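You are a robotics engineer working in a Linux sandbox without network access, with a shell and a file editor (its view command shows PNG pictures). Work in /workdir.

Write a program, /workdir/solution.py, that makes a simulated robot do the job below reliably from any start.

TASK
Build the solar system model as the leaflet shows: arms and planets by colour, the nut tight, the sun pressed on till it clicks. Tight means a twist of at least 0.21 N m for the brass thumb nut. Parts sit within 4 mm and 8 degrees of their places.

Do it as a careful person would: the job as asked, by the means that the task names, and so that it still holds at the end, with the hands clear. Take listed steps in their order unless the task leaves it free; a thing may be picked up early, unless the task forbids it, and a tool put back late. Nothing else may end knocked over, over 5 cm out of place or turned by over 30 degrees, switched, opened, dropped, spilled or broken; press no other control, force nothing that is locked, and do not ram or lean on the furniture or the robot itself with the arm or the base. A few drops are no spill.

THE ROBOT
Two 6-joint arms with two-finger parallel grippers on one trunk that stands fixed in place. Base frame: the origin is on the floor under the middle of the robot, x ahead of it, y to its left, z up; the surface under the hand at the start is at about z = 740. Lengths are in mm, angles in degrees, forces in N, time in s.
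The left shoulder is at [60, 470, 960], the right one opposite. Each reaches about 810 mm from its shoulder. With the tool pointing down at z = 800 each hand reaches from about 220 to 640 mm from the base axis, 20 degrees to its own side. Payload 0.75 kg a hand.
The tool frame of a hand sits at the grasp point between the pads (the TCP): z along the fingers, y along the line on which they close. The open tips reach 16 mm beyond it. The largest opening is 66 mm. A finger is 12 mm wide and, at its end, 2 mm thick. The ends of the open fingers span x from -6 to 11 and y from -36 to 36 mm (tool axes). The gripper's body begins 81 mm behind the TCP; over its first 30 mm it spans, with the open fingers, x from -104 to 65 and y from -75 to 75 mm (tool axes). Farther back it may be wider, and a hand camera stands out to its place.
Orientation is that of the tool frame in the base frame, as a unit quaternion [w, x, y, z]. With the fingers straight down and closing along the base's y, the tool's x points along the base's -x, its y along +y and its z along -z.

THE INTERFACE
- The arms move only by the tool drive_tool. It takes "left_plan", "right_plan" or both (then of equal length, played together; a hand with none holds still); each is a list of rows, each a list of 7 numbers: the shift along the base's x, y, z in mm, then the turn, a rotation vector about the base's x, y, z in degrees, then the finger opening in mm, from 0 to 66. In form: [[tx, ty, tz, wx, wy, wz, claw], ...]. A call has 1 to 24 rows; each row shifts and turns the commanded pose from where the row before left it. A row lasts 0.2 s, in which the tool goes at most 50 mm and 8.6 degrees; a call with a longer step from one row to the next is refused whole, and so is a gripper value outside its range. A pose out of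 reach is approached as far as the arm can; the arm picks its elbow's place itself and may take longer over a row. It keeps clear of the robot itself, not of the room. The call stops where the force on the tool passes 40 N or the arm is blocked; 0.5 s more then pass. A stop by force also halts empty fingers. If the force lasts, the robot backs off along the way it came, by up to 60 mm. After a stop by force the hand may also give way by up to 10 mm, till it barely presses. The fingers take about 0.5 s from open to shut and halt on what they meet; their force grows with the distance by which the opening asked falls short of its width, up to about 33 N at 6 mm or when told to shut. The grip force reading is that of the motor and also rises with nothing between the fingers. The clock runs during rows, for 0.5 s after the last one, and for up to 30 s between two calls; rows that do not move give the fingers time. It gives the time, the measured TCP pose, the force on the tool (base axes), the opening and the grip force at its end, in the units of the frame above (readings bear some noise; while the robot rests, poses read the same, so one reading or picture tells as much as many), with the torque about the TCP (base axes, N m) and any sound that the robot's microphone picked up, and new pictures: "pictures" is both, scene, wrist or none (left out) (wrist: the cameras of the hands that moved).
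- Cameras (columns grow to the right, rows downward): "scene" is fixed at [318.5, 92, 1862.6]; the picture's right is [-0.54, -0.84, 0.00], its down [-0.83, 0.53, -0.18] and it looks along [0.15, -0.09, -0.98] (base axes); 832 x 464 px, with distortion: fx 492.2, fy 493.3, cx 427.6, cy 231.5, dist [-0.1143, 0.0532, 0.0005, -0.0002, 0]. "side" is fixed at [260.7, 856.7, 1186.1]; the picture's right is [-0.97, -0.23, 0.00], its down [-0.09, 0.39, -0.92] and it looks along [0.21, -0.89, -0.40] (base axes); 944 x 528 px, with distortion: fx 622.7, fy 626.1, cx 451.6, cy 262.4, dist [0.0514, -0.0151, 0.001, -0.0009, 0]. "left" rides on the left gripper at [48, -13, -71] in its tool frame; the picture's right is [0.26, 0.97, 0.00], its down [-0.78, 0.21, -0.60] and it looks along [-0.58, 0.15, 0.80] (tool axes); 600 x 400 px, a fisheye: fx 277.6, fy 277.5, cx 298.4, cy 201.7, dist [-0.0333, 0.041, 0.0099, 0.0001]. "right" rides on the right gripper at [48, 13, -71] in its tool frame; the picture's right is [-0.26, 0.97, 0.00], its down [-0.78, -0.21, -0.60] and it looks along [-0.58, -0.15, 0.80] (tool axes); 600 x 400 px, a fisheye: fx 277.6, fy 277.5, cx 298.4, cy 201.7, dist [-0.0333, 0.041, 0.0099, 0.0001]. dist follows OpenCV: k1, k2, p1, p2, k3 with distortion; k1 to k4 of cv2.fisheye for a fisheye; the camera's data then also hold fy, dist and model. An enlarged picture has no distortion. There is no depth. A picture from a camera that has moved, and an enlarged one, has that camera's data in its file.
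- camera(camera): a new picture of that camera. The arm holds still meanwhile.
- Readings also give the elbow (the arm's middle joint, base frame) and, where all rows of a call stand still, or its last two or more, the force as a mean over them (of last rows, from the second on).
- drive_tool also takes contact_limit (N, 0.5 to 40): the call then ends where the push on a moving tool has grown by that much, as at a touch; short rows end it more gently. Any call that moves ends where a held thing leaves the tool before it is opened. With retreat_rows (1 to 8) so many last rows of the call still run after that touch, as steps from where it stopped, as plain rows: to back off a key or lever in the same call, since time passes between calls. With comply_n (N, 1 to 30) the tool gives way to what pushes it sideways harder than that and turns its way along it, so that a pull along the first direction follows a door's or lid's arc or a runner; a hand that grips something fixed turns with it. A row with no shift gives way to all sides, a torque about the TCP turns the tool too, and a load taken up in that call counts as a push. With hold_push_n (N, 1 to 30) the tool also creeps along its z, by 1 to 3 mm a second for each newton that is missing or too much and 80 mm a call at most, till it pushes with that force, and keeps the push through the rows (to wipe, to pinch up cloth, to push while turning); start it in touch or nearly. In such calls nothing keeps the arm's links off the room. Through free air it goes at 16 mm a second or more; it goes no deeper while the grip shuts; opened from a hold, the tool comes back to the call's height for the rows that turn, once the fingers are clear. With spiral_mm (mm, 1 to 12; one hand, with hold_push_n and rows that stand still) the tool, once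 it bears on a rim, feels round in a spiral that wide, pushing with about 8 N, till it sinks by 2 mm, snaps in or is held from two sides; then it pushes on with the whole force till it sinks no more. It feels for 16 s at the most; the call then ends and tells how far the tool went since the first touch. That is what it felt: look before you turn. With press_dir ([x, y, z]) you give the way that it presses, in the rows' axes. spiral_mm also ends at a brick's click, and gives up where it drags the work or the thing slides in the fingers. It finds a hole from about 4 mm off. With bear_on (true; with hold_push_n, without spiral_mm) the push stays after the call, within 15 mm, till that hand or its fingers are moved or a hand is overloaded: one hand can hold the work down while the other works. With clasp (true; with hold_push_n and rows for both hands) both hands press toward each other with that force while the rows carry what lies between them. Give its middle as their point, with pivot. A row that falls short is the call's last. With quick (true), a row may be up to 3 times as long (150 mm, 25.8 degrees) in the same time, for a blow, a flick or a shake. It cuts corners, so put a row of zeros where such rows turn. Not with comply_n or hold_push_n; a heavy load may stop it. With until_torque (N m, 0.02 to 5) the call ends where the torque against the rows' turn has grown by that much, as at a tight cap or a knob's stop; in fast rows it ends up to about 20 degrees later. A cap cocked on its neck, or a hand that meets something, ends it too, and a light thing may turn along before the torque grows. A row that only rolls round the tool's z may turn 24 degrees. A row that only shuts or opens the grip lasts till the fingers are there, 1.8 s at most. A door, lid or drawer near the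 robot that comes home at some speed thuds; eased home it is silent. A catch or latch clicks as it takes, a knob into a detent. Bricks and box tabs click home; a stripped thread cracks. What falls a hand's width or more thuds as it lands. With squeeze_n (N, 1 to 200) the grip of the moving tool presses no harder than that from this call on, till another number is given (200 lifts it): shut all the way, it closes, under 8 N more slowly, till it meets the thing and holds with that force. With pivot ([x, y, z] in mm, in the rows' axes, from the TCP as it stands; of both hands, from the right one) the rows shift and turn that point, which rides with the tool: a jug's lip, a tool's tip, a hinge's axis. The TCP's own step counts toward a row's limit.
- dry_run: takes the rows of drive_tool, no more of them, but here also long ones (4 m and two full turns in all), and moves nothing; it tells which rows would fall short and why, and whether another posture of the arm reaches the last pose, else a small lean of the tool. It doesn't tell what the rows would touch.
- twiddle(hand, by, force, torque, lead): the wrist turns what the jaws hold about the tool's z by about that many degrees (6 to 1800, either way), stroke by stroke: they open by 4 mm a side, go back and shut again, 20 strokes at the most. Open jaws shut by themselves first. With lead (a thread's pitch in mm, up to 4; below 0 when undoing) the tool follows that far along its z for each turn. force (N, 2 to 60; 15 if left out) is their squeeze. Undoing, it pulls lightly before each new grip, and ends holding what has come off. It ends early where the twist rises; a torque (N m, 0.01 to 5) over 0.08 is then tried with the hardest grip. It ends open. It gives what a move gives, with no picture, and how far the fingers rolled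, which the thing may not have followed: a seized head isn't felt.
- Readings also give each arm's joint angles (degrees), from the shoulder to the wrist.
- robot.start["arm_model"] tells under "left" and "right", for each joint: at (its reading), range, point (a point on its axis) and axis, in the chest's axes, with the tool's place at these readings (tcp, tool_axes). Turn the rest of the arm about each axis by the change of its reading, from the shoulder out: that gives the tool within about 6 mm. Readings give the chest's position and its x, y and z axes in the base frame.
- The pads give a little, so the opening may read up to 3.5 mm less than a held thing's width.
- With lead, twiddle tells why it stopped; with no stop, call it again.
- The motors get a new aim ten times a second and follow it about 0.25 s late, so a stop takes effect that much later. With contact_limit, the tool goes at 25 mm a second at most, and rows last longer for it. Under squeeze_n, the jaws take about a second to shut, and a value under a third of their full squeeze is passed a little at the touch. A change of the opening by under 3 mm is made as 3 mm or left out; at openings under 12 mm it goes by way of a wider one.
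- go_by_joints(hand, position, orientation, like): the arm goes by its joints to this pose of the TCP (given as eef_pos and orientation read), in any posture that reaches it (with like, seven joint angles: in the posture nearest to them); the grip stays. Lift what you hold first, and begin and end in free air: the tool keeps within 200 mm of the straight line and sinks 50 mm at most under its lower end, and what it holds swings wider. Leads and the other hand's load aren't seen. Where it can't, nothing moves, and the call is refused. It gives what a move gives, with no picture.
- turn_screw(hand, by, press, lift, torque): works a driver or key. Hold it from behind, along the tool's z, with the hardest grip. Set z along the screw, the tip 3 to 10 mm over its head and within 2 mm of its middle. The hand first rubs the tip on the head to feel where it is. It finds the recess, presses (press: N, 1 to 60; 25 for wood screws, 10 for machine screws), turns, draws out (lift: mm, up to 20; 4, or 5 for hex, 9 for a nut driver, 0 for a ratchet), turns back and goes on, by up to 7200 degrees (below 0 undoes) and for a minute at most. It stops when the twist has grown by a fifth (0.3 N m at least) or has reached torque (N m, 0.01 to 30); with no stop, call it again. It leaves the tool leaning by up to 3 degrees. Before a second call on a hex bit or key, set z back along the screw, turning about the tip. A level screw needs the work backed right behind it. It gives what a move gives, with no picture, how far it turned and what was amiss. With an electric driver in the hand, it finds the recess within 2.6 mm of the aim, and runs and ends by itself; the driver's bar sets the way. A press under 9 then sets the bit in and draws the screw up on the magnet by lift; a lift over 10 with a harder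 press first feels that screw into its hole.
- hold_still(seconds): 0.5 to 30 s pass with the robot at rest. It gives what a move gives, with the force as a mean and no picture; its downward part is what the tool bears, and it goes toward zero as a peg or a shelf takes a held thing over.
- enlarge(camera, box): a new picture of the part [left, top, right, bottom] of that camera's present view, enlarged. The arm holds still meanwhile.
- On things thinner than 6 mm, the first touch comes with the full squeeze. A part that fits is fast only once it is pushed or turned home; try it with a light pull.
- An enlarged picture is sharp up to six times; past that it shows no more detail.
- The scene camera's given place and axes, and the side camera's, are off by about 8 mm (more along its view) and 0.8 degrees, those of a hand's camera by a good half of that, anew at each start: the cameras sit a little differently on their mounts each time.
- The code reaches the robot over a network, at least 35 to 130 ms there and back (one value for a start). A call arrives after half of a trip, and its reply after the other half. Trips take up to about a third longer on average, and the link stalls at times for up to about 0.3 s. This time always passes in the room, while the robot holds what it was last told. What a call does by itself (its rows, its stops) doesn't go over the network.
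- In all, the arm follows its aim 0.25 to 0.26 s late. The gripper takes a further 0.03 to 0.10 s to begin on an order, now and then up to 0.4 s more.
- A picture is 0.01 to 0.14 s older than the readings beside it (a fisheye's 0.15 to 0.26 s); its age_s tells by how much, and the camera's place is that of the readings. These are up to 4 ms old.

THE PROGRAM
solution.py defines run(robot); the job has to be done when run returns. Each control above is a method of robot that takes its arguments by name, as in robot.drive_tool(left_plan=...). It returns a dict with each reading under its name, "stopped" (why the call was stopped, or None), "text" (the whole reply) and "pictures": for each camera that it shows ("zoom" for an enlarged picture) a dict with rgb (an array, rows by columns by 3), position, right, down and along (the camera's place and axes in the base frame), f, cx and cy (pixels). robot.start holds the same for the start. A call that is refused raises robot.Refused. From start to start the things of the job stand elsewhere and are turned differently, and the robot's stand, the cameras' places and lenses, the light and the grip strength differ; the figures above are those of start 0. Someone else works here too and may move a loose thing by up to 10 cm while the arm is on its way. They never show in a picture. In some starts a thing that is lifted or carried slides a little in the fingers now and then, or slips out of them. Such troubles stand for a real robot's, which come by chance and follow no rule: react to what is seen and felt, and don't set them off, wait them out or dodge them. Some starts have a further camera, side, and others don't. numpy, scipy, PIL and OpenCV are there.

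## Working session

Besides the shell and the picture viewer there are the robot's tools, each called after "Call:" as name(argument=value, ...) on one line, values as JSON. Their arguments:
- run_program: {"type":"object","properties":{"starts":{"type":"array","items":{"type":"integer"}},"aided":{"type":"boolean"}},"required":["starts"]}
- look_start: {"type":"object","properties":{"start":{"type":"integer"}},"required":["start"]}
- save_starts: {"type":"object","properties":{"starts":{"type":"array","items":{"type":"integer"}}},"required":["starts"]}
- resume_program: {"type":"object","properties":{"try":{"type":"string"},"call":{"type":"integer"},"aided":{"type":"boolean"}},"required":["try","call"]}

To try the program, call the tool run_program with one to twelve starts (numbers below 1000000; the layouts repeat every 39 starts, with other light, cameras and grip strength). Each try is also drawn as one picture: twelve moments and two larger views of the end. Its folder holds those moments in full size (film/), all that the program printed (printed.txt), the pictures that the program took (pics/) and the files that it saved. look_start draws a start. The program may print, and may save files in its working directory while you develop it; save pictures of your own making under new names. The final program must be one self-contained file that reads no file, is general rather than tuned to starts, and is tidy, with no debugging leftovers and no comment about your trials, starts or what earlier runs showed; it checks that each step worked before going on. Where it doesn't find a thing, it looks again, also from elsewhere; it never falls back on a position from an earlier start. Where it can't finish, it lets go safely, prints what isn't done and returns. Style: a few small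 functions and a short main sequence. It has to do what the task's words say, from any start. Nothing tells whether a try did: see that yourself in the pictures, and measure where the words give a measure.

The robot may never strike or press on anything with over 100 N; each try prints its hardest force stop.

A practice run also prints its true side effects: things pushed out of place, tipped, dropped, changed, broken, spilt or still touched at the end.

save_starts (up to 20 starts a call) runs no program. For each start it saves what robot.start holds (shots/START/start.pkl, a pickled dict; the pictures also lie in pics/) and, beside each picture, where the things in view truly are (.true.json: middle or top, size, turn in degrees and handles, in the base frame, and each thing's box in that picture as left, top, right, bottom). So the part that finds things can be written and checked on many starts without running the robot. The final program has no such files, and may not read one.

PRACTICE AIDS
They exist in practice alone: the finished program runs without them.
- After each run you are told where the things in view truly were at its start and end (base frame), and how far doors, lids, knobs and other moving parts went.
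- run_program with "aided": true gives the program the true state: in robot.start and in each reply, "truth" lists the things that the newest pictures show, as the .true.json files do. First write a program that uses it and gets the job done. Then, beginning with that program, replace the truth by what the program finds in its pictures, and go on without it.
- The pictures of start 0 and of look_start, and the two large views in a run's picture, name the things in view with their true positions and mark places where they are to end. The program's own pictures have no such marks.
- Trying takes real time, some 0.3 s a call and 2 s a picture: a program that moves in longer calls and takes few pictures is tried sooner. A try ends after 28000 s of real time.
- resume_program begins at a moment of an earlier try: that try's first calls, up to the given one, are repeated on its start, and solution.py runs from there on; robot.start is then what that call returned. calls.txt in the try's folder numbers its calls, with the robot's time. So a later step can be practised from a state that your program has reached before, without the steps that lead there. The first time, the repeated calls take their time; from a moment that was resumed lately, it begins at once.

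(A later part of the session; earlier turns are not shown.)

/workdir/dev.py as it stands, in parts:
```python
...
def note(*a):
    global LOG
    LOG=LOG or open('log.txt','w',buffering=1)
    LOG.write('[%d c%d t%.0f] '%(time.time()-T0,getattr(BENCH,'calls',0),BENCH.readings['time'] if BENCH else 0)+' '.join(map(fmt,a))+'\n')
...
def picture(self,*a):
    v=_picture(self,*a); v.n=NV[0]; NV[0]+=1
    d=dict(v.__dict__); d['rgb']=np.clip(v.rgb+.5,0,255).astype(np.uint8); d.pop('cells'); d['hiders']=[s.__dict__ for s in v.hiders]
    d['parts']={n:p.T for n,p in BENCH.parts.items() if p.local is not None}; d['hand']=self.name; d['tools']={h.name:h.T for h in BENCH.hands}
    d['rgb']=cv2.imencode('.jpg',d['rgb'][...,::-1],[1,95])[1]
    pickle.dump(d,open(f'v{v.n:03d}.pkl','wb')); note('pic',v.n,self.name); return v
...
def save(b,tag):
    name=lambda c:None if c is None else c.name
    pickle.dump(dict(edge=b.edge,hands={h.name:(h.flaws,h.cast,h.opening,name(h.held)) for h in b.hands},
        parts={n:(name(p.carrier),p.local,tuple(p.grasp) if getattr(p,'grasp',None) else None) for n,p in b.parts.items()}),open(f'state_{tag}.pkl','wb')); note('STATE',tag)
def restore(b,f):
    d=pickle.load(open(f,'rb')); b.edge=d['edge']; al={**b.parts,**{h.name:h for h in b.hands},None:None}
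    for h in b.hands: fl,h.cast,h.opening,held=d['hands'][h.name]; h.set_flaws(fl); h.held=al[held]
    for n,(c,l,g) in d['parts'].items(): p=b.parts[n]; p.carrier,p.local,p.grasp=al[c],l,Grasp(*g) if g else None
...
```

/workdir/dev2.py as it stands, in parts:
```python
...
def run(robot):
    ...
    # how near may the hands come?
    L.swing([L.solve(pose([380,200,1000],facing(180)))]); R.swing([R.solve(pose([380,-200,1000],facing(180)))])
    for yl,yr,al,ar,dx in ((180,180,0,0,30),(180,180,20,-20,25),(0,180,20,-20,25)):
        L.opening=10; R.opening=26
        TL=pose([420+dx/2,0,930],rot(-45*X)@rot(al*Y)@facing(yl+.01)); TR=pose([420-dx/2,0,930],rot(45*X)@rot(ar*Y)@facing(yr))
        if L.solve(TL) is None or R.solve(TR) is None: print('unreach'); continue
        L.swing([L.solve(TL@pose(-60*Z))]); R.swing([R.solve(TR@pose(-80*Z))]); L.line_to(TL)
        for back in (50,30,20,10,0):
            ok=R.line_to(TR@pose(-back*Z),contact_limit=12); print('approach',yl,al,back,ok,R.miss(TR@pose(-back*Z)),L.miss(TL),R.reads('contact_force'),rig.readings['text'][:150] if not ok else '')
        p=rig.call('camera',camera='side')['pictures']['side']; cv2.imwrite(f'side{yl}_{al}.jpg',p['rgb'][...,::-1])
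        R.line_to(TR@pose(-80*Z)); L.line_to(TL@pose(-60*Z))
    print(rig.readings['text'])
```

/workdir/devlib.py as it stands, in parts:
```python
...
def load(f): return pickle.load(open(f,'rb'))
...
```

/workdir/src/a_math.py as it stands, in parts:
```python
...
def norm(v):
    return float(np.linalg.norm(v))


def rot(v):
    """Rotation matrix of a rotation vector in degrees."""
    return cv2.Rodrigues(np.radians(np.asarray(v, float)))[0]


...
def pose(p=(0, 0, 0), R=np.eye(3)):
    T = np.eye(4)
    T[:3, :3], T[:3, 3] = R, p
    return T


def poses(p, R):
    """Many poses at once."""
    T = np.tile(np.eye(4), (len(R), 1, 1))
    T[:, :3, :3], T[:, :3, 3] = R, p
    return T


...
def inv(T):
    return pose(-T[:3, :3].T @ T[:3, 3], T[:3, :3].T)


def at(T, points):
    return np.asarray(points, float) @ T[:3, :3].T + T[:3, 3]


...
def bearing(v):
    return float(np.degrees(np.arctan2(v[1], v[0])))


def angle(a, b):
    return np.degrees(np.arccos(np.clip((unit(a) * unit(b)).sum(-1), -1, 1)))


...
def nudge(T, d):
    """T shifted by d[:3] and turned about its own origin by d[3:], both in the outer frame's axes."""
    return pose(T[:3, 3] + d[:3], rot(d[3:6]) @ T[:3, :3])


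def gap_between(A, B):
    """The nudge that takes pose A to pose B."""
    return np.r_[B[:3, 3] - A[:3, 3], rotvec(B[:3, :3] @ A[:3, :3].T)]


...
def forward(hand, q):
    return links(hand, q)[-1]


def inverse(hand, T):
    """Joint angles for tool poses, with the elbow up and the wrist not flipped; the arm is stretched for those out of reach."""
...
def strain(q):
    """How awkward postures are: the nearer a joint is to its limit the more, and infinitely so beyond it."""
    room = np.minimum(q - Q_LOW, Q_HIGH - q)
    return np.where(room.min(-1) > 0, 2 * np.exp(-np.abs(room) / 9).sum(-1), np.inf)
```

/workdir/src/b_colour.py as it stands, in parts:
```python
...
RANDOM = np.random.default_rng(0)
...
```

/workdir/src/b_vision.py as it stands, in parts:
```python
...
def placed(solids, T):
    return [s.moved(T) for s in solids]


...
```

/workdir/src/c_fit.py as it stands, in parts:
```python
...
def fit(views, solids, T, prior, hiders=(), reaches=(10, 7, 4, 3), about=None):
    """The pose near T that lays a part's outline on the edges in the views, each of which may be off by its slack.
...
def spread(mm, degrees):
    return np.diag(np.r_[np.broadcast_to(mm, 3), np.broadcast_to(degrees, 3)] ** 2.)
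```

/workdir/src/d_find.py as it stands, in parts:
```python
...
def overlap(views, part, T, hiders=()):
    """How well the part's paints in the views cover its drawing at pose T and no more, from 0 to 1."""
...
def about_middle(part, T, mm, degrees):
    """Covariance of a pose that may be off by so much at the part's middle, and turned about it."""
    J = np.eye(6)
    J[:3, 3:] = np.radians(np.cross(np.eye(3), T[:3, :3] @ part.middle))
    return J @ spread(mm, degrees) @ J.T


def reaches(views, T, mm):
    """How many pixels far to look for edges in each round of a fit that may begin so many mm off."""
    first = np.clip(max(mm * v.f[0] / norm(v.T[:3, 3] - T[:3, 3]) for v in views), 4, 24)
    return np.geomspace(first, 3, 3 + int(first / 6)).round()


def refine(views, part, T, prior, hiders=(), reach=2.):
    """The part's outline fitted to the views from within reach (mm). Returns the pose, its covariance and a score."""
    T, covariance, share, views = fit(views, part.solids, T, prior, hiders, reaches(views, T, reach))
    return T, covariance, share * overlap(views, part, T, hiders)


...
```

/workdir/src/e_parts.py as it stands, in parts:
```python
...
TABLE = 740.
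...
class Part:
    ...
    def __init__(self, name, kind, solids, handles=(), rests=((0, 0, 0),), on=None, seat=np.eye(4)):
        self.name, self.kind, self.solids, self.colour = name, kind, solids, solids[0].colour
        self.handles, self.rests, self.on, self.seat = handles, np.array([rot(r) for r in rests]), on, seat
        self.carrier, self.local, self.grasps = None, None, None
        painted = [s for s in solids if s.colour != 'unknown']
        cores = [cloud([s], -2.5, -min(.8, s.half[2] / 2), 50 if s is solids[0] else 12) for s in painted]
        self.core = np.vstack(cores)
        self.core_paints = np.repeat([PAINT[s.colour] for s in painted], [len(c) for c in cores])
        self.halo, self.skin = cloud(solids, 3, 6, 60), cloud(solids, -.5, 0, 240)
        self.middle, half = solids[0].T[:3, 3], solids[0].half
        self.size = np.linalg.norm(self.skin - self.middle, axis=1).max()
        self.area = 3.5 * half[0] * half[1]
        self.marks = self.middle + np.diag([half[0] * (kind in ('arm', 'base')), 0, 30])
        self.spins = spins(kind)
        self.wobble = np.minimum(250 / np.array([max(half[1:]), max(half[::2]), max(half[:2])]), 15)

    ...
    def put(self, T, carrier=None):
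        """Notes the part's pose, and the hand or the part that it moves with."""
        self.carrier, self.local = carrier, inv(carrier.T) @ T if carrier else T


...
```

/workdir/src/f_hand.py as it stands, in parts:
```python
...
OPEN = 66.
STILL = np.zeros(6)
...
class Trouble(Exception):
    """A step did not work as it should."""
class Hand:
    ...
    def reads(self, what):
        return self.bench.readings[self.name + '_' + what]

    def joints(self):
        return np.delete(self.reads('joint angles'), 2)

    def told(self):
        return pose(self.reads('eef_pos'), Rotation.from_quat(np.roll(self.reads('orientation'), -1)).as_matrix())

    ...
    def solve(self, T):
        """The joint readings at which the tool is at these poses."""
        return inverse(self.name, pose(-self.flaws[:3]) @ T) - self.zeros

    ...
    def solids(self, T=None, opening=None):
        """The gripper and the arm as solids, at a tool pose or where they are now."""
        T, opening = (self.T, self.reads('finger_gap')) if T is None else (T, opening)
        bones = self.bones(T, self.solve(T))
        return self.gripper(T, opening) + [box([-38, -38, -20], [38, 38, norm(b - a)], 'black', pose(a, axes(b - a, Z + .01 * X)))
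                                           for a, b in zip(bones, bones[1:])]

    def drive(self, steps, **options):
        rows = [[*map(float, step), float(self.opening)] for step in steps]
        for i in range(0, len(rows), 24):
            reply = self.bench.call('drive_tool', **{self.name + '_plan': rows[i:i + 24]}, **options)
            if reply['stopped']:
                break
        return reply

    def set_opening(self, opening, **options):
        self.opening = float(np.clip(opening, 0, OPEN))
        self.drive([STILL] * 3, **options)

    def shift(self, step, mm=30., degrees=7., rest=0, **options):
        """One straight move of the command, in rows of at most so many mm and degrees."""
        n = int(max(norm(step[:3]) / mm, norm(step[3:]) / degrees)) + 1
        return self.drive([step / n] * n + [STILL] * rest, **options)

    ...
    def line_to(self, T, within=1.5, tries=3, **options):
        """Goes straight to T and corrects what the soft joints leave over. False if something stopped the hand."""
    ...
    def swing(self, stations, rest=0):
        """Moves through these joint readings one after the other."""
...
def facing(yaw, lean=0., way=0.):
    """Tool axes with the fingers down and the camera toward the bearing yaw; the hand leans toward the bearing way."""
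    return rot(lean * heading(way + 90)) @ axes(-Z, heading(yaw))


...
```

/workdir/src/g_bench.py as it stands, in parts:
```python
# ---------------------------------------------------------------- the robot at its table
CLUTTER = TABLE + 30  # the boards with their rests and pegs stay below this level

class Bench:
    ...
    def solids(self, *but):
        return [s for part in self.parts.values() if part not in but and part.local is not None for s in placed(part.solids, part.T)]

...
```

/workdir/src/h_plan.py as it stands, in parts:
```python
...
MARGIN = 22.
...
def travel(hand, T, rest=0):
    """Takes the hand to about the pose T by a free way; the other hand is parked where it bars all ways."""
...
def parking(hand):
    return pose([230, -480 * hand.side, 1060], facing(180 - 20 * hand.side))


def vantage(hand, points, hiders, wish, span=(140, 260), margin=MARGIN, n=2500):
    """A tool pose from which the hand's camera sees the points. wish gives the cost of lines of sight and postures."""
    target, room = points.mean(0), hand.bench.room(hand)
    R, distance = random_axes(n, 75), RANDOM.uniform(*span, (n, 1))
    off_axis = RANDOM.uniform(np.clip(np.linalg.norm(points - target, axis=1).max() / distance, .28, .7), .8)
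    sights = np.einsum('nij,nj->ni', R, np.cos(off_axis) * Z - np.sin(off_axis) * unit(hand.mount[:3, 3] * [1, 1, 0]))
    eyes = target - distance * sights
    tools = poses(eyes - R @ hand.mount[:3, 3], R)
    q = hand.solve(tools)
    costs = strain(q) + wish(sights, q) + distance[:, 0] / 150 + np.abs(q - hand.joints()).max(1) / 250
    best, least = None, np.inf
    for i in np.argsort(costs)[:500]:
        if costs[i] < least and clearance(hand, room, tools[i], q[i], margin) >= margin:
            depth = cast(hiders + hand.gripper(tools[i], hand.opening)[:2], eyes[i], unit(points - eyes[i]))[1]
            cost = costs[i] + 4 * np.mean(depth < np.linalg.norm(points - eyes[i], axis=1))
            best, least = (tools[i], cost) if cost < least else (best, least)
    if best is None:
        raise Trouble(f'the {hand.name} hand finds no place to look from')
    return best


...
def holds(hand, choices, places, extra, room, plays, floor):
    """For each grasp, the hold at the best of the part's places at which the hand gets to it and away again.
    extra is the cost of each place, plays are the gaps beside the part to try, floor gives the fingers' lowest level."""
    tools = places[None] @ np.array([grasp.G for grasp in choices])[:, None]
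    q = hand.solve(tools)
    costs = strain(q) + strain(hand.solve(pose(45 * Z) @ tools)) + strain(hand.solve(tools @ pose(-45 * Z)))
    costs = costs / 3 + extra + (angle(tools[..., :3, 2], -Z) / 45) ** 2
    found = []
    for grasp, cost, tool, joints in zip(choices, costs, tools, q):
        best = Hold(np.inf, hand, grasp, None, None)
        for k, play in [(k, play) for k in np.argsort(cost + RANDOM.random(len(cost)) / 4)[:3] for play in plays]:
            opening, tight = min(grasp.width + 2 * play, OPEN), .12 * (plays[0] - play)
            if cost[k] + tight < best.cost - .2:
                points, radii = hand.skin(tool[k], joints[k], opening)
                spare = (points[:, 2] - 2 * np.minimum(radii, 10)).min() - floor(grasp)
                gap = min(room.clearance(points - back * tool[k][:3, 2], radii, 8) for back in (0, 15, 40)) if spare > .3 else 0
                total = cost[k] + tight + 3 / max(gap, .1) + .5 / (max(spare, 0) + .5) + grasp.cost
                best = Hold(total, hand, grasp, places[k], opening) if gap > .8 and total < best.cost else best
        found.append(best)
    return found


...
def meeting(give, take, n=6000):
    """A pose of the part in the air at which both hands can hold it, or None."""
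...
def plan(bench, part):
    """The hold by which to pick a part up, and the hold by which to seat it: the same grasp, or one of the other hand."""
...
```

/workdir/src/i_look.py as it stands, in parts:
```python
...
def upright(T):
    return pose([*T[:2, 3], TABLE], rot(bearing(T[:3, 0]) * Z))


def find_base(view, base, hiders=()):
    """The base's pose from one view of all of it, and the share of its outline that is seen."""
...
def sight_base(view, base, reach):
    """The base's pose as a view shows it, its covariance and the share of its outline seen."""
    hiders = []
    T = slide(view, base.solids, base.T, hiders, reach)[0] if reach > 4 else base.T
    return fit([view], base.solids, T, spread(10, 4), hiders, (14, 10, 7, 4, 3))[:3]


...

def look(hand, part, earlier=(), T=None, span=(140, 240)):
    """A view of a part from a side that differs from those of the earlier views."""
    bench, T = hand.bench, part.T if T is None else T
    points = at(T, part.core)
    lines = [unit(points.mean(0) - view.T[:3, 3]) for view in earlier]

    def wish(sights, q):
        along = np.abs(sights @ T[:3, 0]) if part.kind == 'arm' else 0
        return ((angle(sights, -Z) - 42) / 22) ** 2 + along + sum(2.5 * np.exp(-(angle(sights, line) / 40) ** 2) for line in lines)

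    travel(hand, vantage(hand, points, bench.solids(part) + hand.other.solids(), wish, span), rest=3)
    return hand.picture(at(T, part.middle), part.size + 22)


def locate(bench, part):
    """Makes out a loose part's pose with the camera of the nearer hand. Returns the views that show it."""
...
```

View /workdir/tmp/m.png

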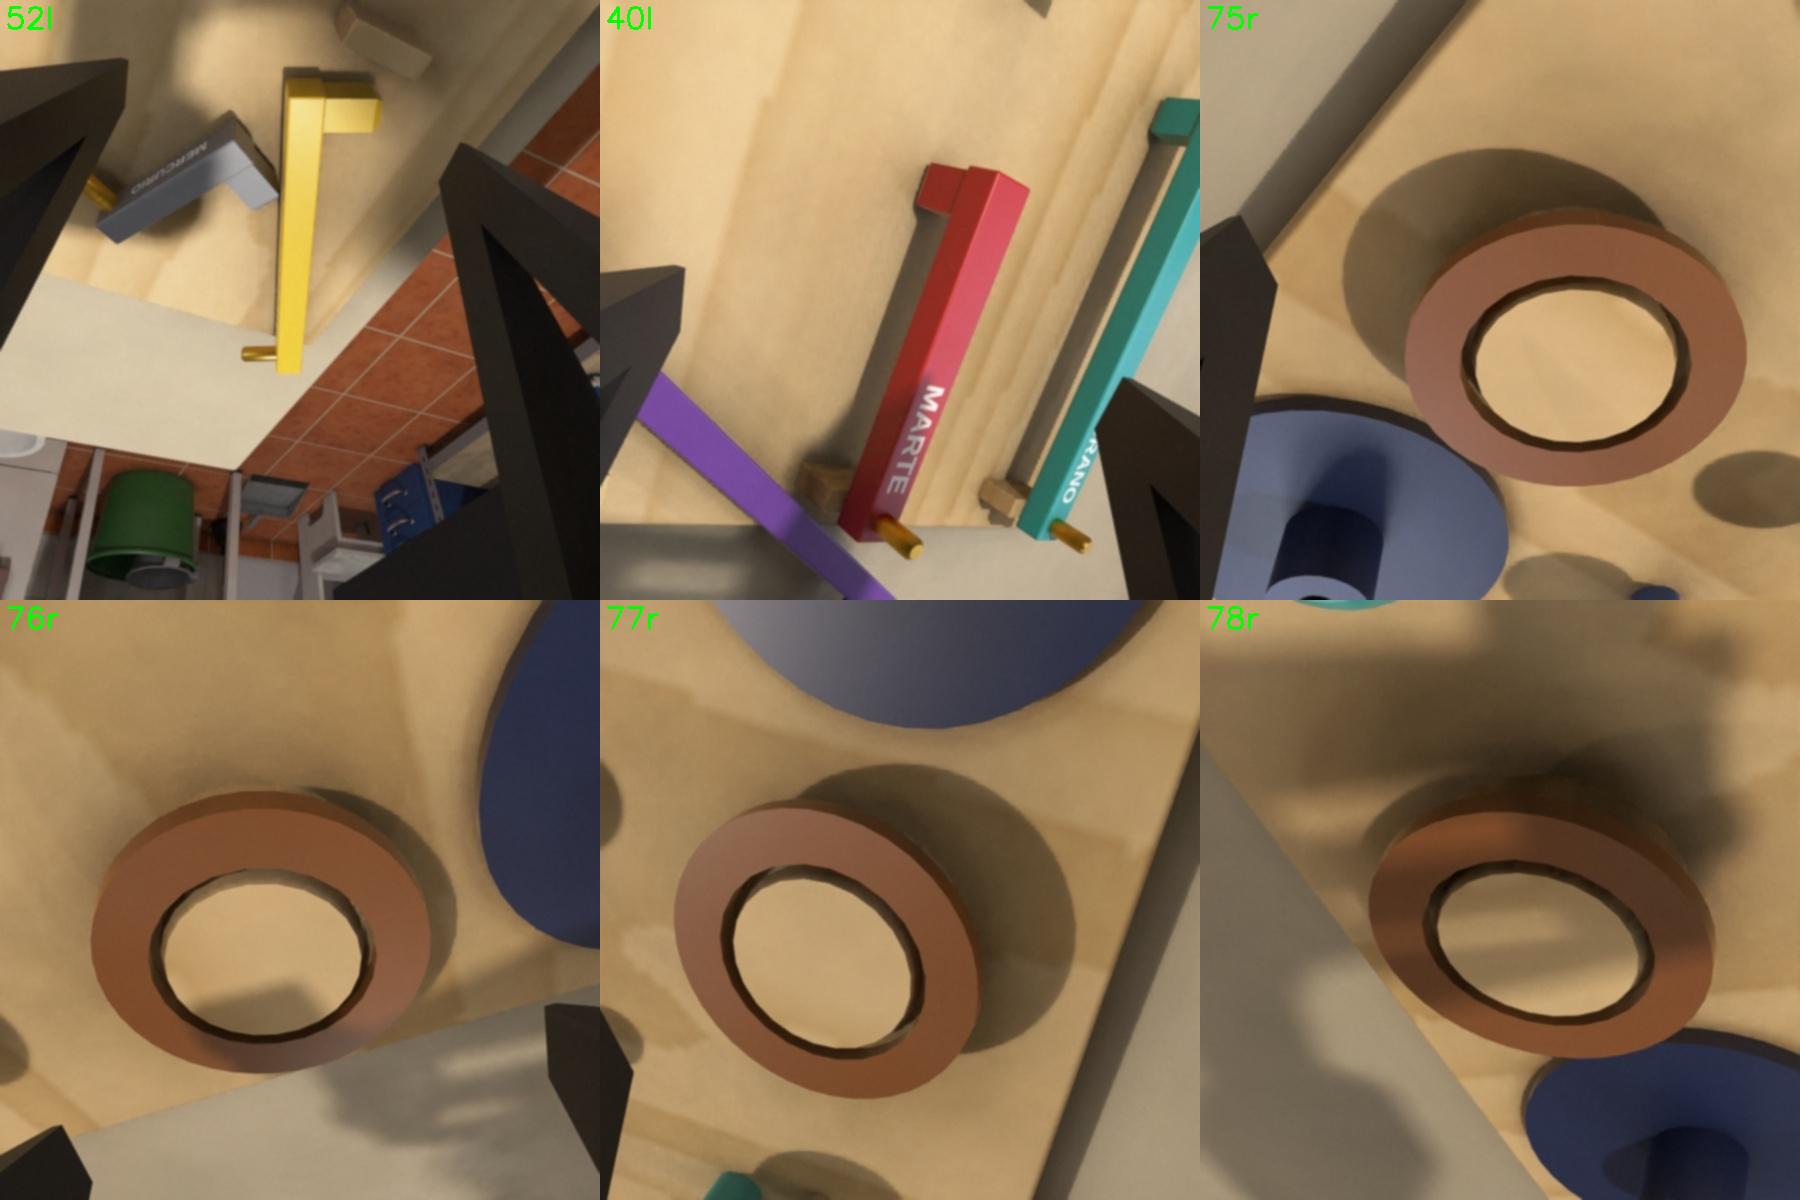

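```bash
cd /workdir; python3 - <<'E'
s=open('src/g_bench.py').read()
s=s.replace("CLUTTER = TABLE + 30  # the boards with their rests and pegs stay below this level","CLUTTER = TABLE + 75  # whatever lies loose on the table or the boards stays below this level")
open('src/g_bench.py','w').write(s)
s=open('src/h_plan.py').read()
s=s.replace("strain(hand.solve(pose(45 * Z) @ tools)) + strain(hand.solve(tools @ pose(-45 * Z)))","strain(hand.solve(pose(80 * Z) @ tools)) + strain(hand.solve(tools @ pose(-90 * Z)))")
s=s.replace("span=(140, 260)","span=(170, 280)")
open('src/h_plan.py','w').write(s)
s=open('src/i_look.py').read()
s=s.replace("span=(140, 240)","span=(170, 280)")
open('src/i_look.py','w').write(s)
s=open('src/e_parts.py').read()
s=s.replace("self.carrier, self.local, self.grasps = None, None, None","self.carrier, self.local, self.grasp, self.grasps = None, None, None, None")
s=s.replace('''        self.core = np.vstack(cores)
''','''        for hole in solids[1:] * (kind in ('ring', 'nut')):
            cores[0] = cores[0][np.hypot(*cores[0][:, :2].T) > hole.half[0] + 1]
        self.core = np.vstack(cores)
''')
open('src/e_parts.py','w').write(s)
E
cat > src/j_skills.py <<'E'


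# ---------------------------------------------------------------- handling
def above_clutter(hand, T, way):
    """The tool pose, moved back along a direction, at which the hand and what it holds are above the clutter."""
    lowest = min([at(T, 16 * Z)[2] - 8] + [at(T @ part.local, part.skin)[:, 2].min() for part in [hand.held] if part])
    length = max((CLUTTER + MARGIN - lowest) / way[2], 40)
    return next((pose(k * way) @ T for k in np.linspace(length, 25, 8) if strain(hand.solve(pose(k * way) @ T)) < np.inf), T)


def withdraw(hand):
    """Draws the open hand back along its fingers."""
    T = hand.T
    hand.line_to(T @ pose(-18 * Z), within=4, tries=2, mm=9)
    hand.line_to(above_clutter(hand, T, -T[:3, 2]), within=8, tries=2)


def take(hand, part, grasp):
    """Shuts the fingers on a part, which they centre, and checks by their gap that they hold it."""
    T = part.T
    hand.set_opening(0)
    gap = hand.reads('finger_gap')
    note('gap', gap, grasp.width, gap_between(hand.T, T @ grasp.G))
    if not -5 < gap - grasp.width < 2.5:
        hand.set_opening(grasp.width + 14)
        raise Trouble(f'the {hand.name} hand missed the {part.name}')
    hand.held, part.grasp = part, grasp
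    off = at(inv(hand.T) @ T, grasp.point) - at(inv(grasp.G), grasp.point)
    part.put(hand.T @ pose(off * [1, 0, 1]) @ inv(grasp.G), hand)


def pick(part, hold, views):
    """Takes a part from where it rests, after a last look from close by, and lifts it."""
    hand, G = hold.hand, inv(part.T) @ hold.T @ hold.grasp.G
    hand.opening = hold.opening
    travel(hand, above_clutter(hand, part.T @ G, -(part.T @ G)[:3, 2]))
    hand.line_to(part.T @ G @ pose(-30 * Z), within=2, rest=2)
    view = hand.picture(at(part.T, hold.grasp.point), min(part.size + 15, 55))
    T, _, score = refine([view] + views[-2:], part, part.T, about_middle(part, part.T, 3, 3), hand.bench.solids(part), 3.)
    note('last look', score, overlap([view], part, T), gap_between(part.T, T))
    part.put(T)
    hand.line_to(T @ G @ pose(-12 * Z), within=1, tries=4)
    note('near', gap_between(hand.T, T @ G @ pose(-12 * Z)))
    hand.line_to(T @ G, within=1, tries=4, contact_limit=8)
    take(hand, part, hold.grasp)
    start = hand.T
    hand.line_to(pose(22 * Z) @ start, within=4, tries=2, mm=8)
    hand.line_to(above_clutter(hand, start, Z), within=8, tries=2, mm=20)
    note('lifted', hand.reads('finger_gap'))


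def let_go(hand, play):
    part, hand.held = hand.held, None
    if part.carrier is hand:
        part.put(part.T)
    hand.set_opening(hand.reads('finger_gap') + 2 * play + 1)


def watch(hand, T, radius):
    """Views of the held part near the pose T by its own hand's camera and, from the side, by the other one."""
    bench, part, other = hand.bench, hand.held, hand.other
    points = at(T, part.core[np.linalg.norm(part.core, axis=1) < radius + 15])
    across = hand.T[:3, 1]

    def wish(sights, q):
        return ((angle(sights, -Z) - 65) / 20) ** 2 + (np.abs(sights @ across) - .8) ** 2 * 4

    travel(other, vantage(other, points, bench.solids(part) + hand.solids(), wish, (150, 330)), rest=3)


def held_views(hand, radius):
    part = hand.held
    return [h.picture(part.T[:3, 3], radius) for h in (hand, hand.other)]


def hand_over(part, give, take_hold):
    """Passes the held part to the other hand."""
    giver, taker, bench = give.hand, take_hold.hand, give.hand.bench
    T = meeting(give, take_hold)
    taker.opening = min(take_hold.grasp.width + 14, OPEN)
    travel(giver, T @ give.grasp.G)
    giver.line_to(T @ give.grasp.G, within=5)
    travel(taker, part.T @ take_hold.grasp.G @ pose(-60 * Z))
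    taker.line_to(part.T @ take_hold.grasp.G @ pose(-35 * Z), within=2, rest=2)
    views = [h.picture(at(part.T, take_hold.grasp.point), min(part.size + 15, 55)) for h in (taker, giver)]
    T, _, score = refine(views, part, part.T, about_middle(part, part.T, 3, 4), (), 3.)
    note('handover look', score, gap_between(part.T, T))
    part.put(T, giver)
    taker.line_to(T @ take_hold.grasp.G @ pose(-12 * Z), within=1, tries=4)
    taker.line_to(T @ take_hold.grasp.G, within=1, tries=4, contact_limit=8)
    take(taker, part, take_hold.grasp)
    let_go(giver, 6)
    giver.line_to(giver.T @ pose(-60 * Z), within=8, tries=2, mm=15)
E
cat > x2.py <<'E'
def state(h): return (h.T[:3,3], np.array(h.reads('contact_force')), np.array(h.reads('ft_torque'))*10, h.reads('finger_gap'))
def resight(b,h):
    v=look(h,b.base,span=(200,330)); T,C,s=sight_base(v,b.base,40); note('base',s,gap_between(b.base.T,T)); b.base.put(upright(T))
def experiment(b):
    restore(b,'../010_start0/state_all.pkl'); L,R=b.hands; base=b.base
    for h in b.hands: h.opening=66; h.swing([h.solve(parking(h))])
    h=R; h.opening=30
    tool=pose(at(base.T,64*Z),facing(-140))@pose([-1.7,0,0])
    travel(h,pose(70*Z)@tool); h.line_to(pose(60*Z)@tool); h.line_to(tool,within=1,tries=4); h.set_opening(0); note('shut',*state(h))
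    base.put(base.T,h)
    for i in range(4): h.shift(np.r_[0,0,4.,0,0,0]); note('lift',*state(h))
    T=h.T; goal=pose([365,-10,T[2,3]],T[:3,:3]); h.line_to(goal,within=4,tries=2,mm=8); note('moved',*state(h))
    T=h.T; h.shift(np.r_[0,0,0,0,0,-140.],degrees=6); note('turned',*state(h),gap_between(T,h.T))
    for i in range(3): h.shift(np.r_[0,0,-6.,0,0,0]); note('down',*state(h))
    base.put(upright(base.T)); h.set_opening(30); h.line_to(pose(80*Z)@h.T,within=8,mm=15); h.opening=66
    resight(b,R); resight(b,L); note(base.T[:3,3],bearing(base.T[:3,0])); save(b,'base')
E
./mk x2.py
```

```text
(no output)
```

Call:
run_program(starts=[0])

```text
start 0: the program ran to its end; ended at 48 s after 26 calls; force stops 0; side effects: none; picture: runs/011_start0/film.png
truly, at the start (base frame, mm): solar system base middle [408.0, -4.0, 794.0], turned -12.0 degrees; mercury arm middle [385.0, 331.0, 757.0], turned 60.0 degrees; venus arm middle [600.0, 331.0, 757.0], turned 154.0 degrees; earth arm middle [323.0, 190.0, 757.0], turned 147.0 degrees; mars arm middle [507.0, 186.0, 771.0], turned -91.0 degrees; jupiter arm middle [489.0, 384.0, 758.0], turned -72.0 degrees; saturn arm middle [338.0, 341.0, 757.0], turned 114.0 degrees; uranus arm middle [584.0, 209.0, 771.0], turned -91.0 degrees; neptune arm middle [475.0, 147.0, 757.0], turned 147.0 degrees; mercury ball middle [470.0, -395.0, 767.0], turned 96.0 degrees; venus ball middle [526.0, -388.0, 770.0], turned -40.0 degrees; earth ball middle [578.0, -396.0, 771.0], turned 106.0 degrees; mars ball middle [449.0, -193.0, 758.0], turned 93.0 degrees; jupiter ball middle [375.0, -414.0, 781.0], turned 78.0 degrees; saturn ball middle [526.0, -305.0, 777.0], turned 160.0 degrees; uranus ball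 middle [440.0, -449.0, 774.0], turned -6.0 degrees
truly, at the end (base frame, mm): solar system base middle [329.0, 5.0, 794.0], turned -173.0 degrees; mercury arm middle [385.0, 331.0, 757.0], turned 60.0 degrees; venus arm middle [600.0, 331.0, 757.0], turned 154.0 degrees; earth arm middle [323.0, 190.0, 757.0], turned 147.0 degrees; mars arm middle [507.0, 186.0, 771.0], turned -91.0 degrees; jupiter arm middle [489.0, 384.0, 758.0], turned -72.0 degrees; saturn arm middle [338.0, 341.0, 757.0], turned 114.0 degrees; uranus arm middle [584.0, 209.0, 771.0], turned -91.0 degrees; neptune arm middle [475.0, 147.0, 757.0], turned 147.0 degrees; mercury ball middle [470.0, -395.0, 767.0], turned 96.0 degrees; venus ball middle [526.0, -388.0, 770.0], turned -40.0 degrees; earth ball middle [578.0, -396.0, 771.0], turned 106.0 degrees; mars ball middle [449.0, -193.0, 758.0], turned 93.0 degrees; jupiter ball middle [375.0, -414.0, 781.0], turned 78.0 degrees; saturn ball middle [526.0, -305.0, 777.0], turned 160.0 degrees; uranus ball middle [440.0, -449.0, 774.0], turned -6.0 degrees
```

```bash
cd /workdir; cat runs/011_start0/log.txt | cut -c1-250
```

```text
[17 c9 t19] shut [417.9  -0.8 805.5] [-1.5 -2.2  0. ] [-1.2  1.2 -0.4] 7.60
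[19 c10 t20] lift [417.9  -0.8 805.5] [ -7.7 -11.7  -4.1] [ 3.1 -3.1  0.4] 7.60
[20 c11 t21] lift [417.9  -0.8 805.6] [ 3.3  5.5 -7.4] [ 3.1 -2.5  0.2] 7.60
[21 c12 t22] lift [415.8  -3.2 805.7] [-12.1 -19.7  -9.9] [ 2.7 -2.7  0.4] 7.60
[22 c13 t23] lift [415.   -4.1 805.6] [ -8.5 -13.8 -12. ] [ 2.5 -3.1  0.5] 7.60
[28 c15 t26] moved [374.1 -15.1 806.2] [ 17.   15.7 -10.6] [-0.6 -0.9  0.4] 7.80
[34 c16 t32] turned [343.    8.1 812.1] [ 3.1  7.6 -9.7] [-0.7 -5.   0.6] 8.00 [ -31.1   23.2    5.8  -10.5   -0.1 -135.4]
[35 c17 t32] down [343.1   8.4 812.1] [ 0.8  3.8 -5.3] [-3.6 -3.7  0.8] 8.00
[37 c18 t33] down [344.   10.6 811.6] [ 1.2  4.2 -2.5] [-3.5 -2.8  0.3] 8.00
[38 c19 t34] down [340.5  10.8 808.2] [2.6 6.3 2.4] [-3.5 -3.2  0.1] 8.60
[46 c24 t43] pic 0 right
[46 c24 t43] base 0.39 [ 5.5 -2.1 -0.5  0.1  0.2  1.6]
[51 c26 t47] pic 1 left
[51 c26 t47] base 0.39 [-0.7  0.2 -0.1  0.3 -0.2  0.9]
[51 c26 t47] [336.3   9.3 740. ] 55.49
[51 c26 t47] STATE base
```

```bash
cd /workdir; python3 - <<'E'
s=open('src/j_skills.py').read()
a=s.index('def watch('); b=s.index('def hand_over(')
s=s[:a]+'''def watch(hand, goal):
    """Puts the other hand where its camera sees, from the side, the held part and the place that it is to go to."""
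    bench, part, other = hand.bench, hand.held, hand.other
    near = part.core[np.linalg.norm(part.core, axis=1) < 45]
    points, across = np.vstack([at(part.T, near), at(goal, near[::3]) + 4 * Z]), hand.T[:3, 1]

    def wish(sights, q):
        return ((angle(sights, -Z) - 65) / 20) ** 2 + (np.abs(sights @ across) - .7) ** 2 * 4

    travel(other, vantage(other, points, bench.solids(part, part.on) + hand.solids(), wish, (150, 330)), rest=3)


def in_hand(hand, part, mm, degrees):
    """Covariance of a held part's pose: it may have slid and turned between the pads."""
    J, R = np.eye(6), block_diag(hand.T[:3, :3], hand.T[:3, :3])
    J[:3, 3:] = np.radians(np.cross(np.eye(3), part.T[:3, :3] @ part.grasp.point))
    tilt = degrees if part.kind in ('ball', 'sun') else degrees / 2
    return J @ R @ spread([mm, mm / 2, mm], [tilt, degrees, tilt]) @ R.T @ J.T


def measure(hand):
    """Makes out the held part and what it goes on with both cameras. Returns the pose of the latter."""
    bench, part = hand.bench, hand.held
    on, middle = part.on, part.T[:3, 3] - 12 * Z
    views = [h.picture(middle, 60 if on is bench.base else 48) for h in (hand, hand.other)]
    for view in views:
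        view.hiders = view.hiders + bench.solids(on, part)
    T, _, share, views = fit(views, on.solids, on.T, spread([3, 3, 1.5], [.3, .3, 2]), placed(part.solids, part.T), reaches(views, part.T, 4))
    for view in views:
        view.slack = .15
    held, _, score = refine(views, part, part.T, in_hand(hand, part, 2, 4), placed(on.solids, T), 3.)
    note('measure', share, gap_between(on.T, T), score, gap_between(part.T, held))
    part.put(held, hand)
    return T


'''+s[b:]
s+='''

def drag(hand, way):
    """Moves the tool smoothly through true poses."""
    stations = hand.solve(np.array([hand.T, *way]))
    return hand.swing(stations[1:] - stations[0] + hand.joints())
'''
open('src/j_skills.py','w').write(s)
E
cat > x2.py <<'E'
def state(h): return (h.T[:3,3], np.array(h.reads('contact_force')), np.array(h.reads('ft_torque'))*10, h.reads('finger_gap'))
def resight(b,h):
    v=look(h,b.base,span=(200,330)); T,s=find_base(v,b.base); note('base',s,gap_between(b.base.T,T)); b.base.put(upright(T))
def seat(hold,part):
    h=hold.hand; b=h.bench; spin=inv(part.goal)@hold.T
    tool=lambda goal,up: pose(up*Z)@goal@inv(part.local)
    goal=part.goal@spin
    travel(h,above_clutter(h,tool(goal,0),Z)); h.line_to(above_clutter(h,tool(goal,0),Z),within=4)
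    h.line_to(tool(goal,26),within=1.5); watch(h,goal)
    goal=measure(h)@part.seat@spin
    for i in range(5):
        h.line_to(tool(goal,19.5),within=.6,tries=1); note('hover',gap_between(part.T,pose(19.5*Z)@goal))
    h.drive([STILL]*2); goal=measure(h)@part.seat@spin; note('hover2',gap_between(part.T,pose(19.5*Z)@goal))
    h.line_to(tool(goal,17.5),within=.6,tries=2); note('entry',gap_between(part.T,goal),*state(h))
    for i in range(4):
        d=gap_between(part.T,goal)
        if d[2]>-1: break
        h.shift(np.r_[0,0,max(d[2]-1,-9),0,0,0],mm=3); note('down',gap_between(part.T,goal),*state(h))
    measure(h); note('seen',gap_between(part.T,goal))
    let_go(h,4); withdraw(h); part.put(part.goal,part.on)
    v=h.other.picture(part.centre,part.size+20); T,C,s=refine([v],part,part.T,about_middle(part,part.T,3,3),b.solids(part),3.); note('after',s,gap_between(part.T,T))
def install(b,part):
    for h in b.hands: h.opening=66
    views=locate(b,part); t=time.time(); give,put=plan(b,part); note('PLAN',part.name,time.time()-t,*[(x.hand.name,round(x.cost,1),x.grasp.point,x.grasp.width,int(angle((x.T@x.grasp.G)[:3,2],-Z)),x.opening) for x in (give,put)])
    pick(part,give,views)
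    if put.hand is not give.hand: hand_over(part,give,put); give.hand.opening=66
    seat(put,part); save(b,part.name.replace(' ','_'))
def experiment(b):
    restore(b,'../011_start0/state_base.pkl'); L,R=b.hands; base=b.base
    resight(b,R); h=R; h.opening=30
    tool=pose(at(base.T,64*Z),facing(-140))@pose([-1.7,0,0])
    travel(h,pose(70*Z)@tool); h.line_to(pose(60*Z)@tool); h.line_to(tool,within=1,tries=4); h.set_opening(0); note('shut',*state(h))
    base.put(base.T,h); h.shift(np.r_[0,0,8.,0,0,0]); B=base.T; goal=pose([368,-10,740],rot(40*Z)); d=gap_between(B,goal); G=inv(base.local)
    drag(h,[nudge(B,d*t)@G for t in np.linspace(0,1,8)[1:]]); note('moved',gap_between(base.T,goal),*state(h))
    h.shift(np.r_[0,0,-8.,0,0,0]); base.put(upright(base.T)); h.set_opening(30); h.line_to(pose(80*Z)@h.T,within=8,mm=15); h.opening=66
    resight(b,R); resight(b,L); note(base.T[:3,3],bearing(base.T[:3,0])); save(b,'base')
    for n in ('uranus','earth'): install(b,b.parts[n+' arm'])
E
./mk x2.py
```

```text
(no output)
```

Call:
resume_program(try="011_start0", call=26)

```text
start 0: the program ran to its end; ended at 178 s after 92 calls; force stops 0; side effects: solar earth arm is still touched; picture: runs/012_start0/film.png
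truly, at the start (base frame, mm): solar system base middle [408.0, -4.0, 794.0], turned -12.0 degrees; mercury arm middle [385.0, 331.0, 757.0], turned 60.0 degrees; venus arm middle [600.0, 331.0, 757.0], turned 154.0 degrees; earth arm middle [323.0, 190.0, 757.0], turned 147.0 degrees; mars arm middle [507.0, 186.0, 771.0], turned -91.0 degrees; jupiter arm middle [489.0, 384.0, 758.0], turned -72.0 degrees; saturn arm middle [338.0, 341.0, 757.0], turned 114.0 degrees; uranus arm middle [584.0, 209.0, 771.0], turned -91.0 degrees; neptune arm middle [475.0, 147.0, 757.0], turned 147.0 degrees; mercury ball middle [470.0, -395.0, 767.0], turned 96.0 degrees; venus ball middle [526.0, -388.0, 770.0], turned -40.0 degrees; earth ball middle [578.0, -396.0, 771.0], turned 106.0 degrees; mars ball middle [449.0, -193.0, 758.0], turned 93.0 degrees; jupiter ball middle [375.0, -414.0, 781.0], turned 78.0 degrees; saturn ball middle [526.0, -305.0, 777.0], turned 160.0 degrees; uranus ball middle [440.0, -449.0, 774.0], turned -6.0 degrees
truly, at the end (base frame, mm): solar system base middle [341.0, 4.0, 794.0], turned -173.0 degrees; mercury arm middle [385.0, 331.0, 757.0], turned 60.0 degrees; venus arm middle [600.0, 331.0, 757.0], turned 154.0 degrees; earth arm middle [399.0, -113.0, 870.0], turned 41.0 degrees; mars arm middle [507.0, 186.0, 771.0], turned -91.0 degrees; jupiter arm middle [489.0, 384.0, 758.0], turned -72.0 degrees; saturn arm middle [338.0, 341.0, 757.0], turned 114.0 degrees; uranus arm middle [395.0, -87.0, 773.0], turned -59.0 degrees; neptune arm middle [475.0, 147.0, 757.0], turned 147.0 degrees; mercury ball middle [470.0, -395.0, 767.0], turned 96.0 degrees; venus ball middle [526.0, -388.0, 770.0], turned -40.0 degrees; earth ball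 middle [578.0, -396.0, 771.0], turned 106.0 degrees; mars ball middle [449.0, -193.0, 758.0], turned 93.0 degrees; jupiter ball middle [375.0, -414.0, 781.0], turned 78.0 degrees; saturn ball middle [526.0, -305.0, 777.0], turned 160.0 degrees; uranus ball middle [440.0, -449.0, 774.0], turned -6.0 degrees
e.hand.opening=66
                                  ~~~~~~~~~^^^^^^^^^^^^^^^
  File "solution.py", line 1372, in hand_over
    travel(taker, part.T @ take_hold.grasp.G @ pose(-60 * Z))
    ~~~~~~^^^^^^^^^^^^^^^^^^^^^^^^^^^^^^^^^^^^^^^^^^^^^^^^^^^
  File "solution.py", line 1008, in travel
    raise Trouble(f'the {hand.name} hand has no free way')
<run_path>.Trouble: the right hand has no free way
```

```bash
cd /workdir; cat > lg <<'E'
#!/bin/bash
cd /workdir; d=$(ls -d runs/* | tail -1); [ -n "$1" ] && d=$(ls -d runs/*$1* | tail -1); echo $d; grep -v "] pic " $d/log.txt | cut -c1-${W:-230}
E
chmod +x lg; ./lg
```

```text
runs/012_start0
[48 c2 t51] base 0.70 [  0.7  -0.3   0.    0.    0.  -27.4]
[55 c11 t61] shut [337.2   9.1 801.8] [-3.6 -3.9  1.5] [ 0.6  0.7 -0.4] 7.60
[59 c13 t64] moved [13.4 -6.4 -0.9  0.2 -1.2 -0.7] [356.1  -3.2 802.6] [-14.1 -17.4  -5.5] [-0.9 -2.9 -0.1] 7.80
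[67 c19 t73] base 0.73 [  0.5  -0.8   0.    0.    0.  -12. ]
[70 c21 t75] base 0.61 [-0.5 -0.1  0.   0.   0.   0. ]
[70 c21 t75] [355.8  -3.3 740. ] 28.63
[70 c21 t75] STATE base
[80 c26 t86] locate uranus arm 2 0.62 [ 0.2  0.1  0.   0.1  0.  -0. ]
[81 c26 t86] PLAN uranus arm 1.39 ('left', np.float64(1.3), array([8., 0., 5.]), 12, 8, 30) ('left', np.float64(2.9), array([8., 0., 5.]), 12, 8, 22)
[91 c31 t99] last look 0.53 0.81 [-0.4 -0.  -0.3 -0.1 -0.5  0.1]
[93 c33 t101] near [-0.4 -0.2  0.5  0.   0.2 -0.4]
[94 c35 t103] REPLY drive_tool stopped in row 1 (left hand): the force on the tool changed by as much as was asked; the commanded pose now lies on the row's line, as far along as the tool got stopped in row 1 (left hand): the forc
[96 c36 t104] gap 10.80 12 [ 1.5  0.1  3.2 -0.2 -0.4  0.1]
[101 c39 t108] lifted 10.80
[117 c47 t120] measure 0.68 [ 0.6  0.7 -0.2 -0.  -0.   0.1] 0.43 [-0.4 -0.8  0.8 -0.4 -0.3 -0.6]
[118 c48 t121] hover [ 4.   0.5 -0.8 -0.2 -0.3  0.3]
[118 c49 t122] hover [ 0.7  1.4 -0.8  0.1  0.1  0.1]
[119 c50 t123] hover [-1.9  1.2 -0.3  0.4  0.3 -0.1]
[120 c51 t124] hover [-1.  -1.4  1.7 -0.1  0.1 -0.1]
[121 c52 t124] hover [-0.4 -2.6  0.5 -0.7 -0.2 -0.1]
[124 c55 t126] measure 0.68 [ 0.7  0.5  0.3  0.  -0.1  0. ] 0.47 [-0.4 -0.2  0.5 -0.2  0.2 -0.2]
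[124 c55 t126] hover2 [-0.1 -2.5  0.4 -0.4 -0.5  0.1]
[126 c57 t128] entry [ -1.3   2.1 -17.7   0.6   0.2   0.1] [377.4 -38.5 812.1] [ 3.7 -5.1  2. ] [ 2.2  1.4 -0.4] 10.80
[128 c58 t129] down [ -2.4   3.7 -16.    1.1   0.5   0.1] [378.5 -39.9 810.5] [ 4.5 -7.  10.3] [ 2.9  2.3 -0.1] 10.80
[130 c59 t130] down [ -3.8   6.1 -15.4   1.7   1.    0. ] [379.8 -42.2 810. ] [ 0.  -0.4 13.6] [3.2 2.7 0. ] 10.80
[132 c60 t132] down [ -6.1   9.8 -12.6   2.7   1.6  -0. ] [381.9 -45.6 807.3] [ 3.7 -4.1 16.7] [ 2.7  2.3 -0.1] 10.80
[134 c61 t133] down [-7.2 11.9 -9.2  3.3  1.9  0. ] [383.  -47.6 804. ] [ 1.9 -3.2 19.5] [ 2.2  1.3 -0.4] 10.80
[136 c63 t133] measure 0.61 [ 1.2  1.1 -0.5  0.1 -0.3  0.1] 0.04 [-0.5  1.4 -0.9  4.1  1.4 -0.7]
[136 c63 t133] seen [-6.7 10.5 -8.3 -0.9  0.5  0.7]
[144 c68 t139] after 0.02 [ 1.2  0.9  1.4  1.8  0.8 -2.1]
[144 c68 t139] STATE uranus_arm
[154 c72 t150] locate earth arm 2 0.56 [-0.7  0.3  0.3  0.6 -0.4 -0. ]
[156 c72 t150] PLAN earth arm 1.37 ('left', np.float64(1.2), array([55.3,  0. ,  5. ]), 10.0, 3, 28.0) ('right', np.float64(2.2), array([6.3, 0. , 5. ]), 12, 0, 22)
[163 c76 t159] last look 0.52 0.83 [ 0.4 -0.1 -0.1  0.   0.  -0. ]
[165 c80 t163] near [-0.2  1.7  1.2  0.1  0.1  0.1]
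[170 c85 t168] gap 8.80 10.00 [ 0.1 -1.6  1.  -0.3 -0.2 -0.3]
[173 c88 t171] lifted 8.80
[182 c92 t178] Traceback (most recent call last):
  File "solution.py", line 1429, in run
    try: experiment(BENCH)
         ~~~~~~~~~~^^^^^^^
  File "solution.py", line 1467, in experiment
    for n in ('uranus','earth'): install(b,b.parts[n+' arm'])
                                 ~~~~~~~^^^^^^^^^^^^^^^^^^^^^
  File "solution.py", line 1456, in install
    if put.hand is not give.hand: hand_over(part,give,put); give.hand.opening=66
                                  ~~~~~~~~~^^^^^^^^^^^^^^^
  File "solution.py", line 1372, in hand_over
    travel(taker, part.T @ take_hold.grasp.G @ pose(-60 * Z))
    ~~~~~~^^^^^^^^^^^^^^^^^^^^^^^^^^^^^^^^^^^^^^^^^^^^^^^^^^^
  File "solution.py", line 1008, in travel
    raise Trouble(f'the {hand.name} hand has no free way')
<run_path>.Trouble: the right hand has no free way
```

```bash
cd /workdir; cat > x3.py <<'E'
def experiment(b):
    restore(b,'../010_start0/state_all.pkl'); L,R=b.hands; out=[]
    for h in b.hands: h.swing([h.solve(parking(h))])
    h=L; h.swing([h.solve(pose([380,-10,900],facing(130,8,90)))]); q0=h.joints(); C=[q0.copy()]
    def Q(): return inverse(h.name,h.told())
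    def go(ds,tag):
        rows=[]
        for d in ds:
            rows.append(gap_between(forward(h.name,C[0]),forward(h.name,C[0]+d))); C[0]=C[0]+d
        h.drive(rows); out.append((tag,C[0]-q0,Q()-q0,h.joints()-q0,np.array(h.reads('contact_force'))))
    for j,st in enumerate((.2,.35,.3,.4,.4,.4)):
        for s in [1]*5+[-1]*10+[1]*5: go([np.eye(6)[j]*s*st],j)
    for k in range(4): go([np.zeros(6)],6)
    for k in range(12):
        d=RANDOM.choice([-1,1],6)*2.5; go([d],7); go([-d],8)
        a=np.array([1,1.6,1.2,1.2,1.2,1.2]); lv=[0,1,-.85,.7,-.55,.4,-.25,.1,0]
        go([a*(y-x)*f for x,y in zip(lv,lv[1:]) for f in ((1,0) if k%2 else (1,))],9+k%2)
    pickle.dump((q0,out),open('id.pkl','wb'))
E
./mk x3.py
```

```text
(no output)
```

Call:
run_program(starts=[0])

```text
start 0: the program ran to its end; ended at 116 s after 130 calls; force stops 0; side effects: none; picture: runs/013_start0/film.png
truly, at the start (base frame, mm): solar system base middle [408.0, -4.0, 794.0], turned -12.0 degrees; mercury arm middle [385.0, 331.0, 757.0], turned 60.0 degrees; venus arm middle [600.0, 331.0, 757.0], turned 154.0 degrees; earth arm middle [323.0, 190.0, 757.0], turned 147.0 degrees; mars arm middle [507.0, 186.0, 771.0], turned -91.0 degrees; jupiter arm middle [489.0, 384.0, 758.0], turned -72.0 degrees; saturn arm middle [338.0, 341.0, 757.0], turned 114.0 degrees; uranus arm middle [584.0, 209.0, 771.0], turned -91.0 degrees; neptune arm middle [475.0, 147.0, 757.0], turned 147.0 degrees; mercury ball middle [470.0, -395.0, 767.0], turned 96.0 degrees; venus ball middle [526.0, -388.0, 770.0], turned -40.0 degrees; earth ball middle [578.0, -396.0, 771.0], turned 106.0 degrees; mars ball middle [449.0, -193.0, 758.0], turned 93.0 degrees; jupiter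 ball middle [375.0, -414.0, 781.0], turned 78.0 degrees; saturn ball middle [526.0, -305.0, 777.0], turned 160.0 degrees; uranus ball middle [440.0, -449.0, 774.0], turned -6.0 degrees
truly, at the end (base frame, mm): solar system base middle [408.0, -4.0, 794.0], turned -12.0 degrees; mercury arm middle [385.0, 331.0, 757.0], turned 60.0 degrees; venus arm middle [600.0, 331.0, 757.0], turned 154.0 degrees; earth arm middle [323.0, 190.0, 757.0], turned 147.0 degrees; mars arm middle [507.0, 186.0, 771.0], turned -91.0 degrees; jupiter arm middle [489.0, 384.0, 758.0], turned -72.0 degrees; saturn arm middle [338.0, 341.0, 757.0], turned 114.0 degrees; uranus arm middle [584.0, 209.0, 771.0], turned -91.0 degrees; neptune arm middle [475.0, 147.0, 757.0], turned 147.0 degrees; mercury ball middle [470.0, -395.0, 767.0], turned 96.0 degrees; venus ball middle [526.0, -388.0, 770.0], turned -40.0 degrees; earth ball middle [578.0, -396.0, 771.0], turned 106.0 degrees; mars ball middle [449.0, -193.0, 758.0], turned 93.0 degrees; jupiter ball middle [375.0, -414.0, 781.0], turned 78.0 degrees; saturn ball middle [526.0, -305.0, 777.0], turned 160.0 degrees; uranus ball middle [440.0, -449.0, 774.0], turned -6.0 degrees
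all
    r=_call(self,control,**k); t=r.get('text','')
  File "solution.py", line 943, in call
    reply = getattr(self.robot, control)(**arguments)
           ~~~~~~~~~~~~^^
Refused: row 2 steps farther than a row can; nothing moved
```

```bash
cd /workdir; cat > t20.py <<'E'
from devlib import *
q0,out=load(sorted(glob.glob('runs/*/id.pkl'))[-1]); print(q0)
for j in range(6):
    o=[x for x in out if x[0]==j]; print('J',j+1); print(' cmd',np.array([x[1][j] for x in o])); print(' act',np.array([x[2][j] for x in o])); print(' others ptp',np.ptp([x[2] for x in o],axis=0))
for t in (6,8,9,10):
    print(t); print(np.array([x[2]-x[1] for x in out if x[0]==t]))
E
./py t20.py
```

```text
Traceback (most recent call last):
  File "/workdir/t20.py", line 2, in <module>
    q0,out=load(sorted(glob.glob('runs/*/id.pkl'))[-1]); print(q0)
                ~~~~~~~~~~~~~~~~~~~~~~~~~~~~~~~~~~^^^^
IndexError: list index out of range
```

```bash
cd /workdir; sed -i 's/a=np.array(\[1,1.6,1.2,1.2,1.2,1.2\])/a=np.array([.9,1.5,-1.2,1.2,1.2,1.2])/; s/d=RANDOM.choice(\[-1,1\],6)\*2.5; go(\[d\],7); go(\[-d\],8)/d=RANDOM.choice([-1,1],6)*2.; go([d\/2]*2,7); go([-d\/2]*2,8)/' x3.py; ./mk x3.py
```

```text
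(no output)
```

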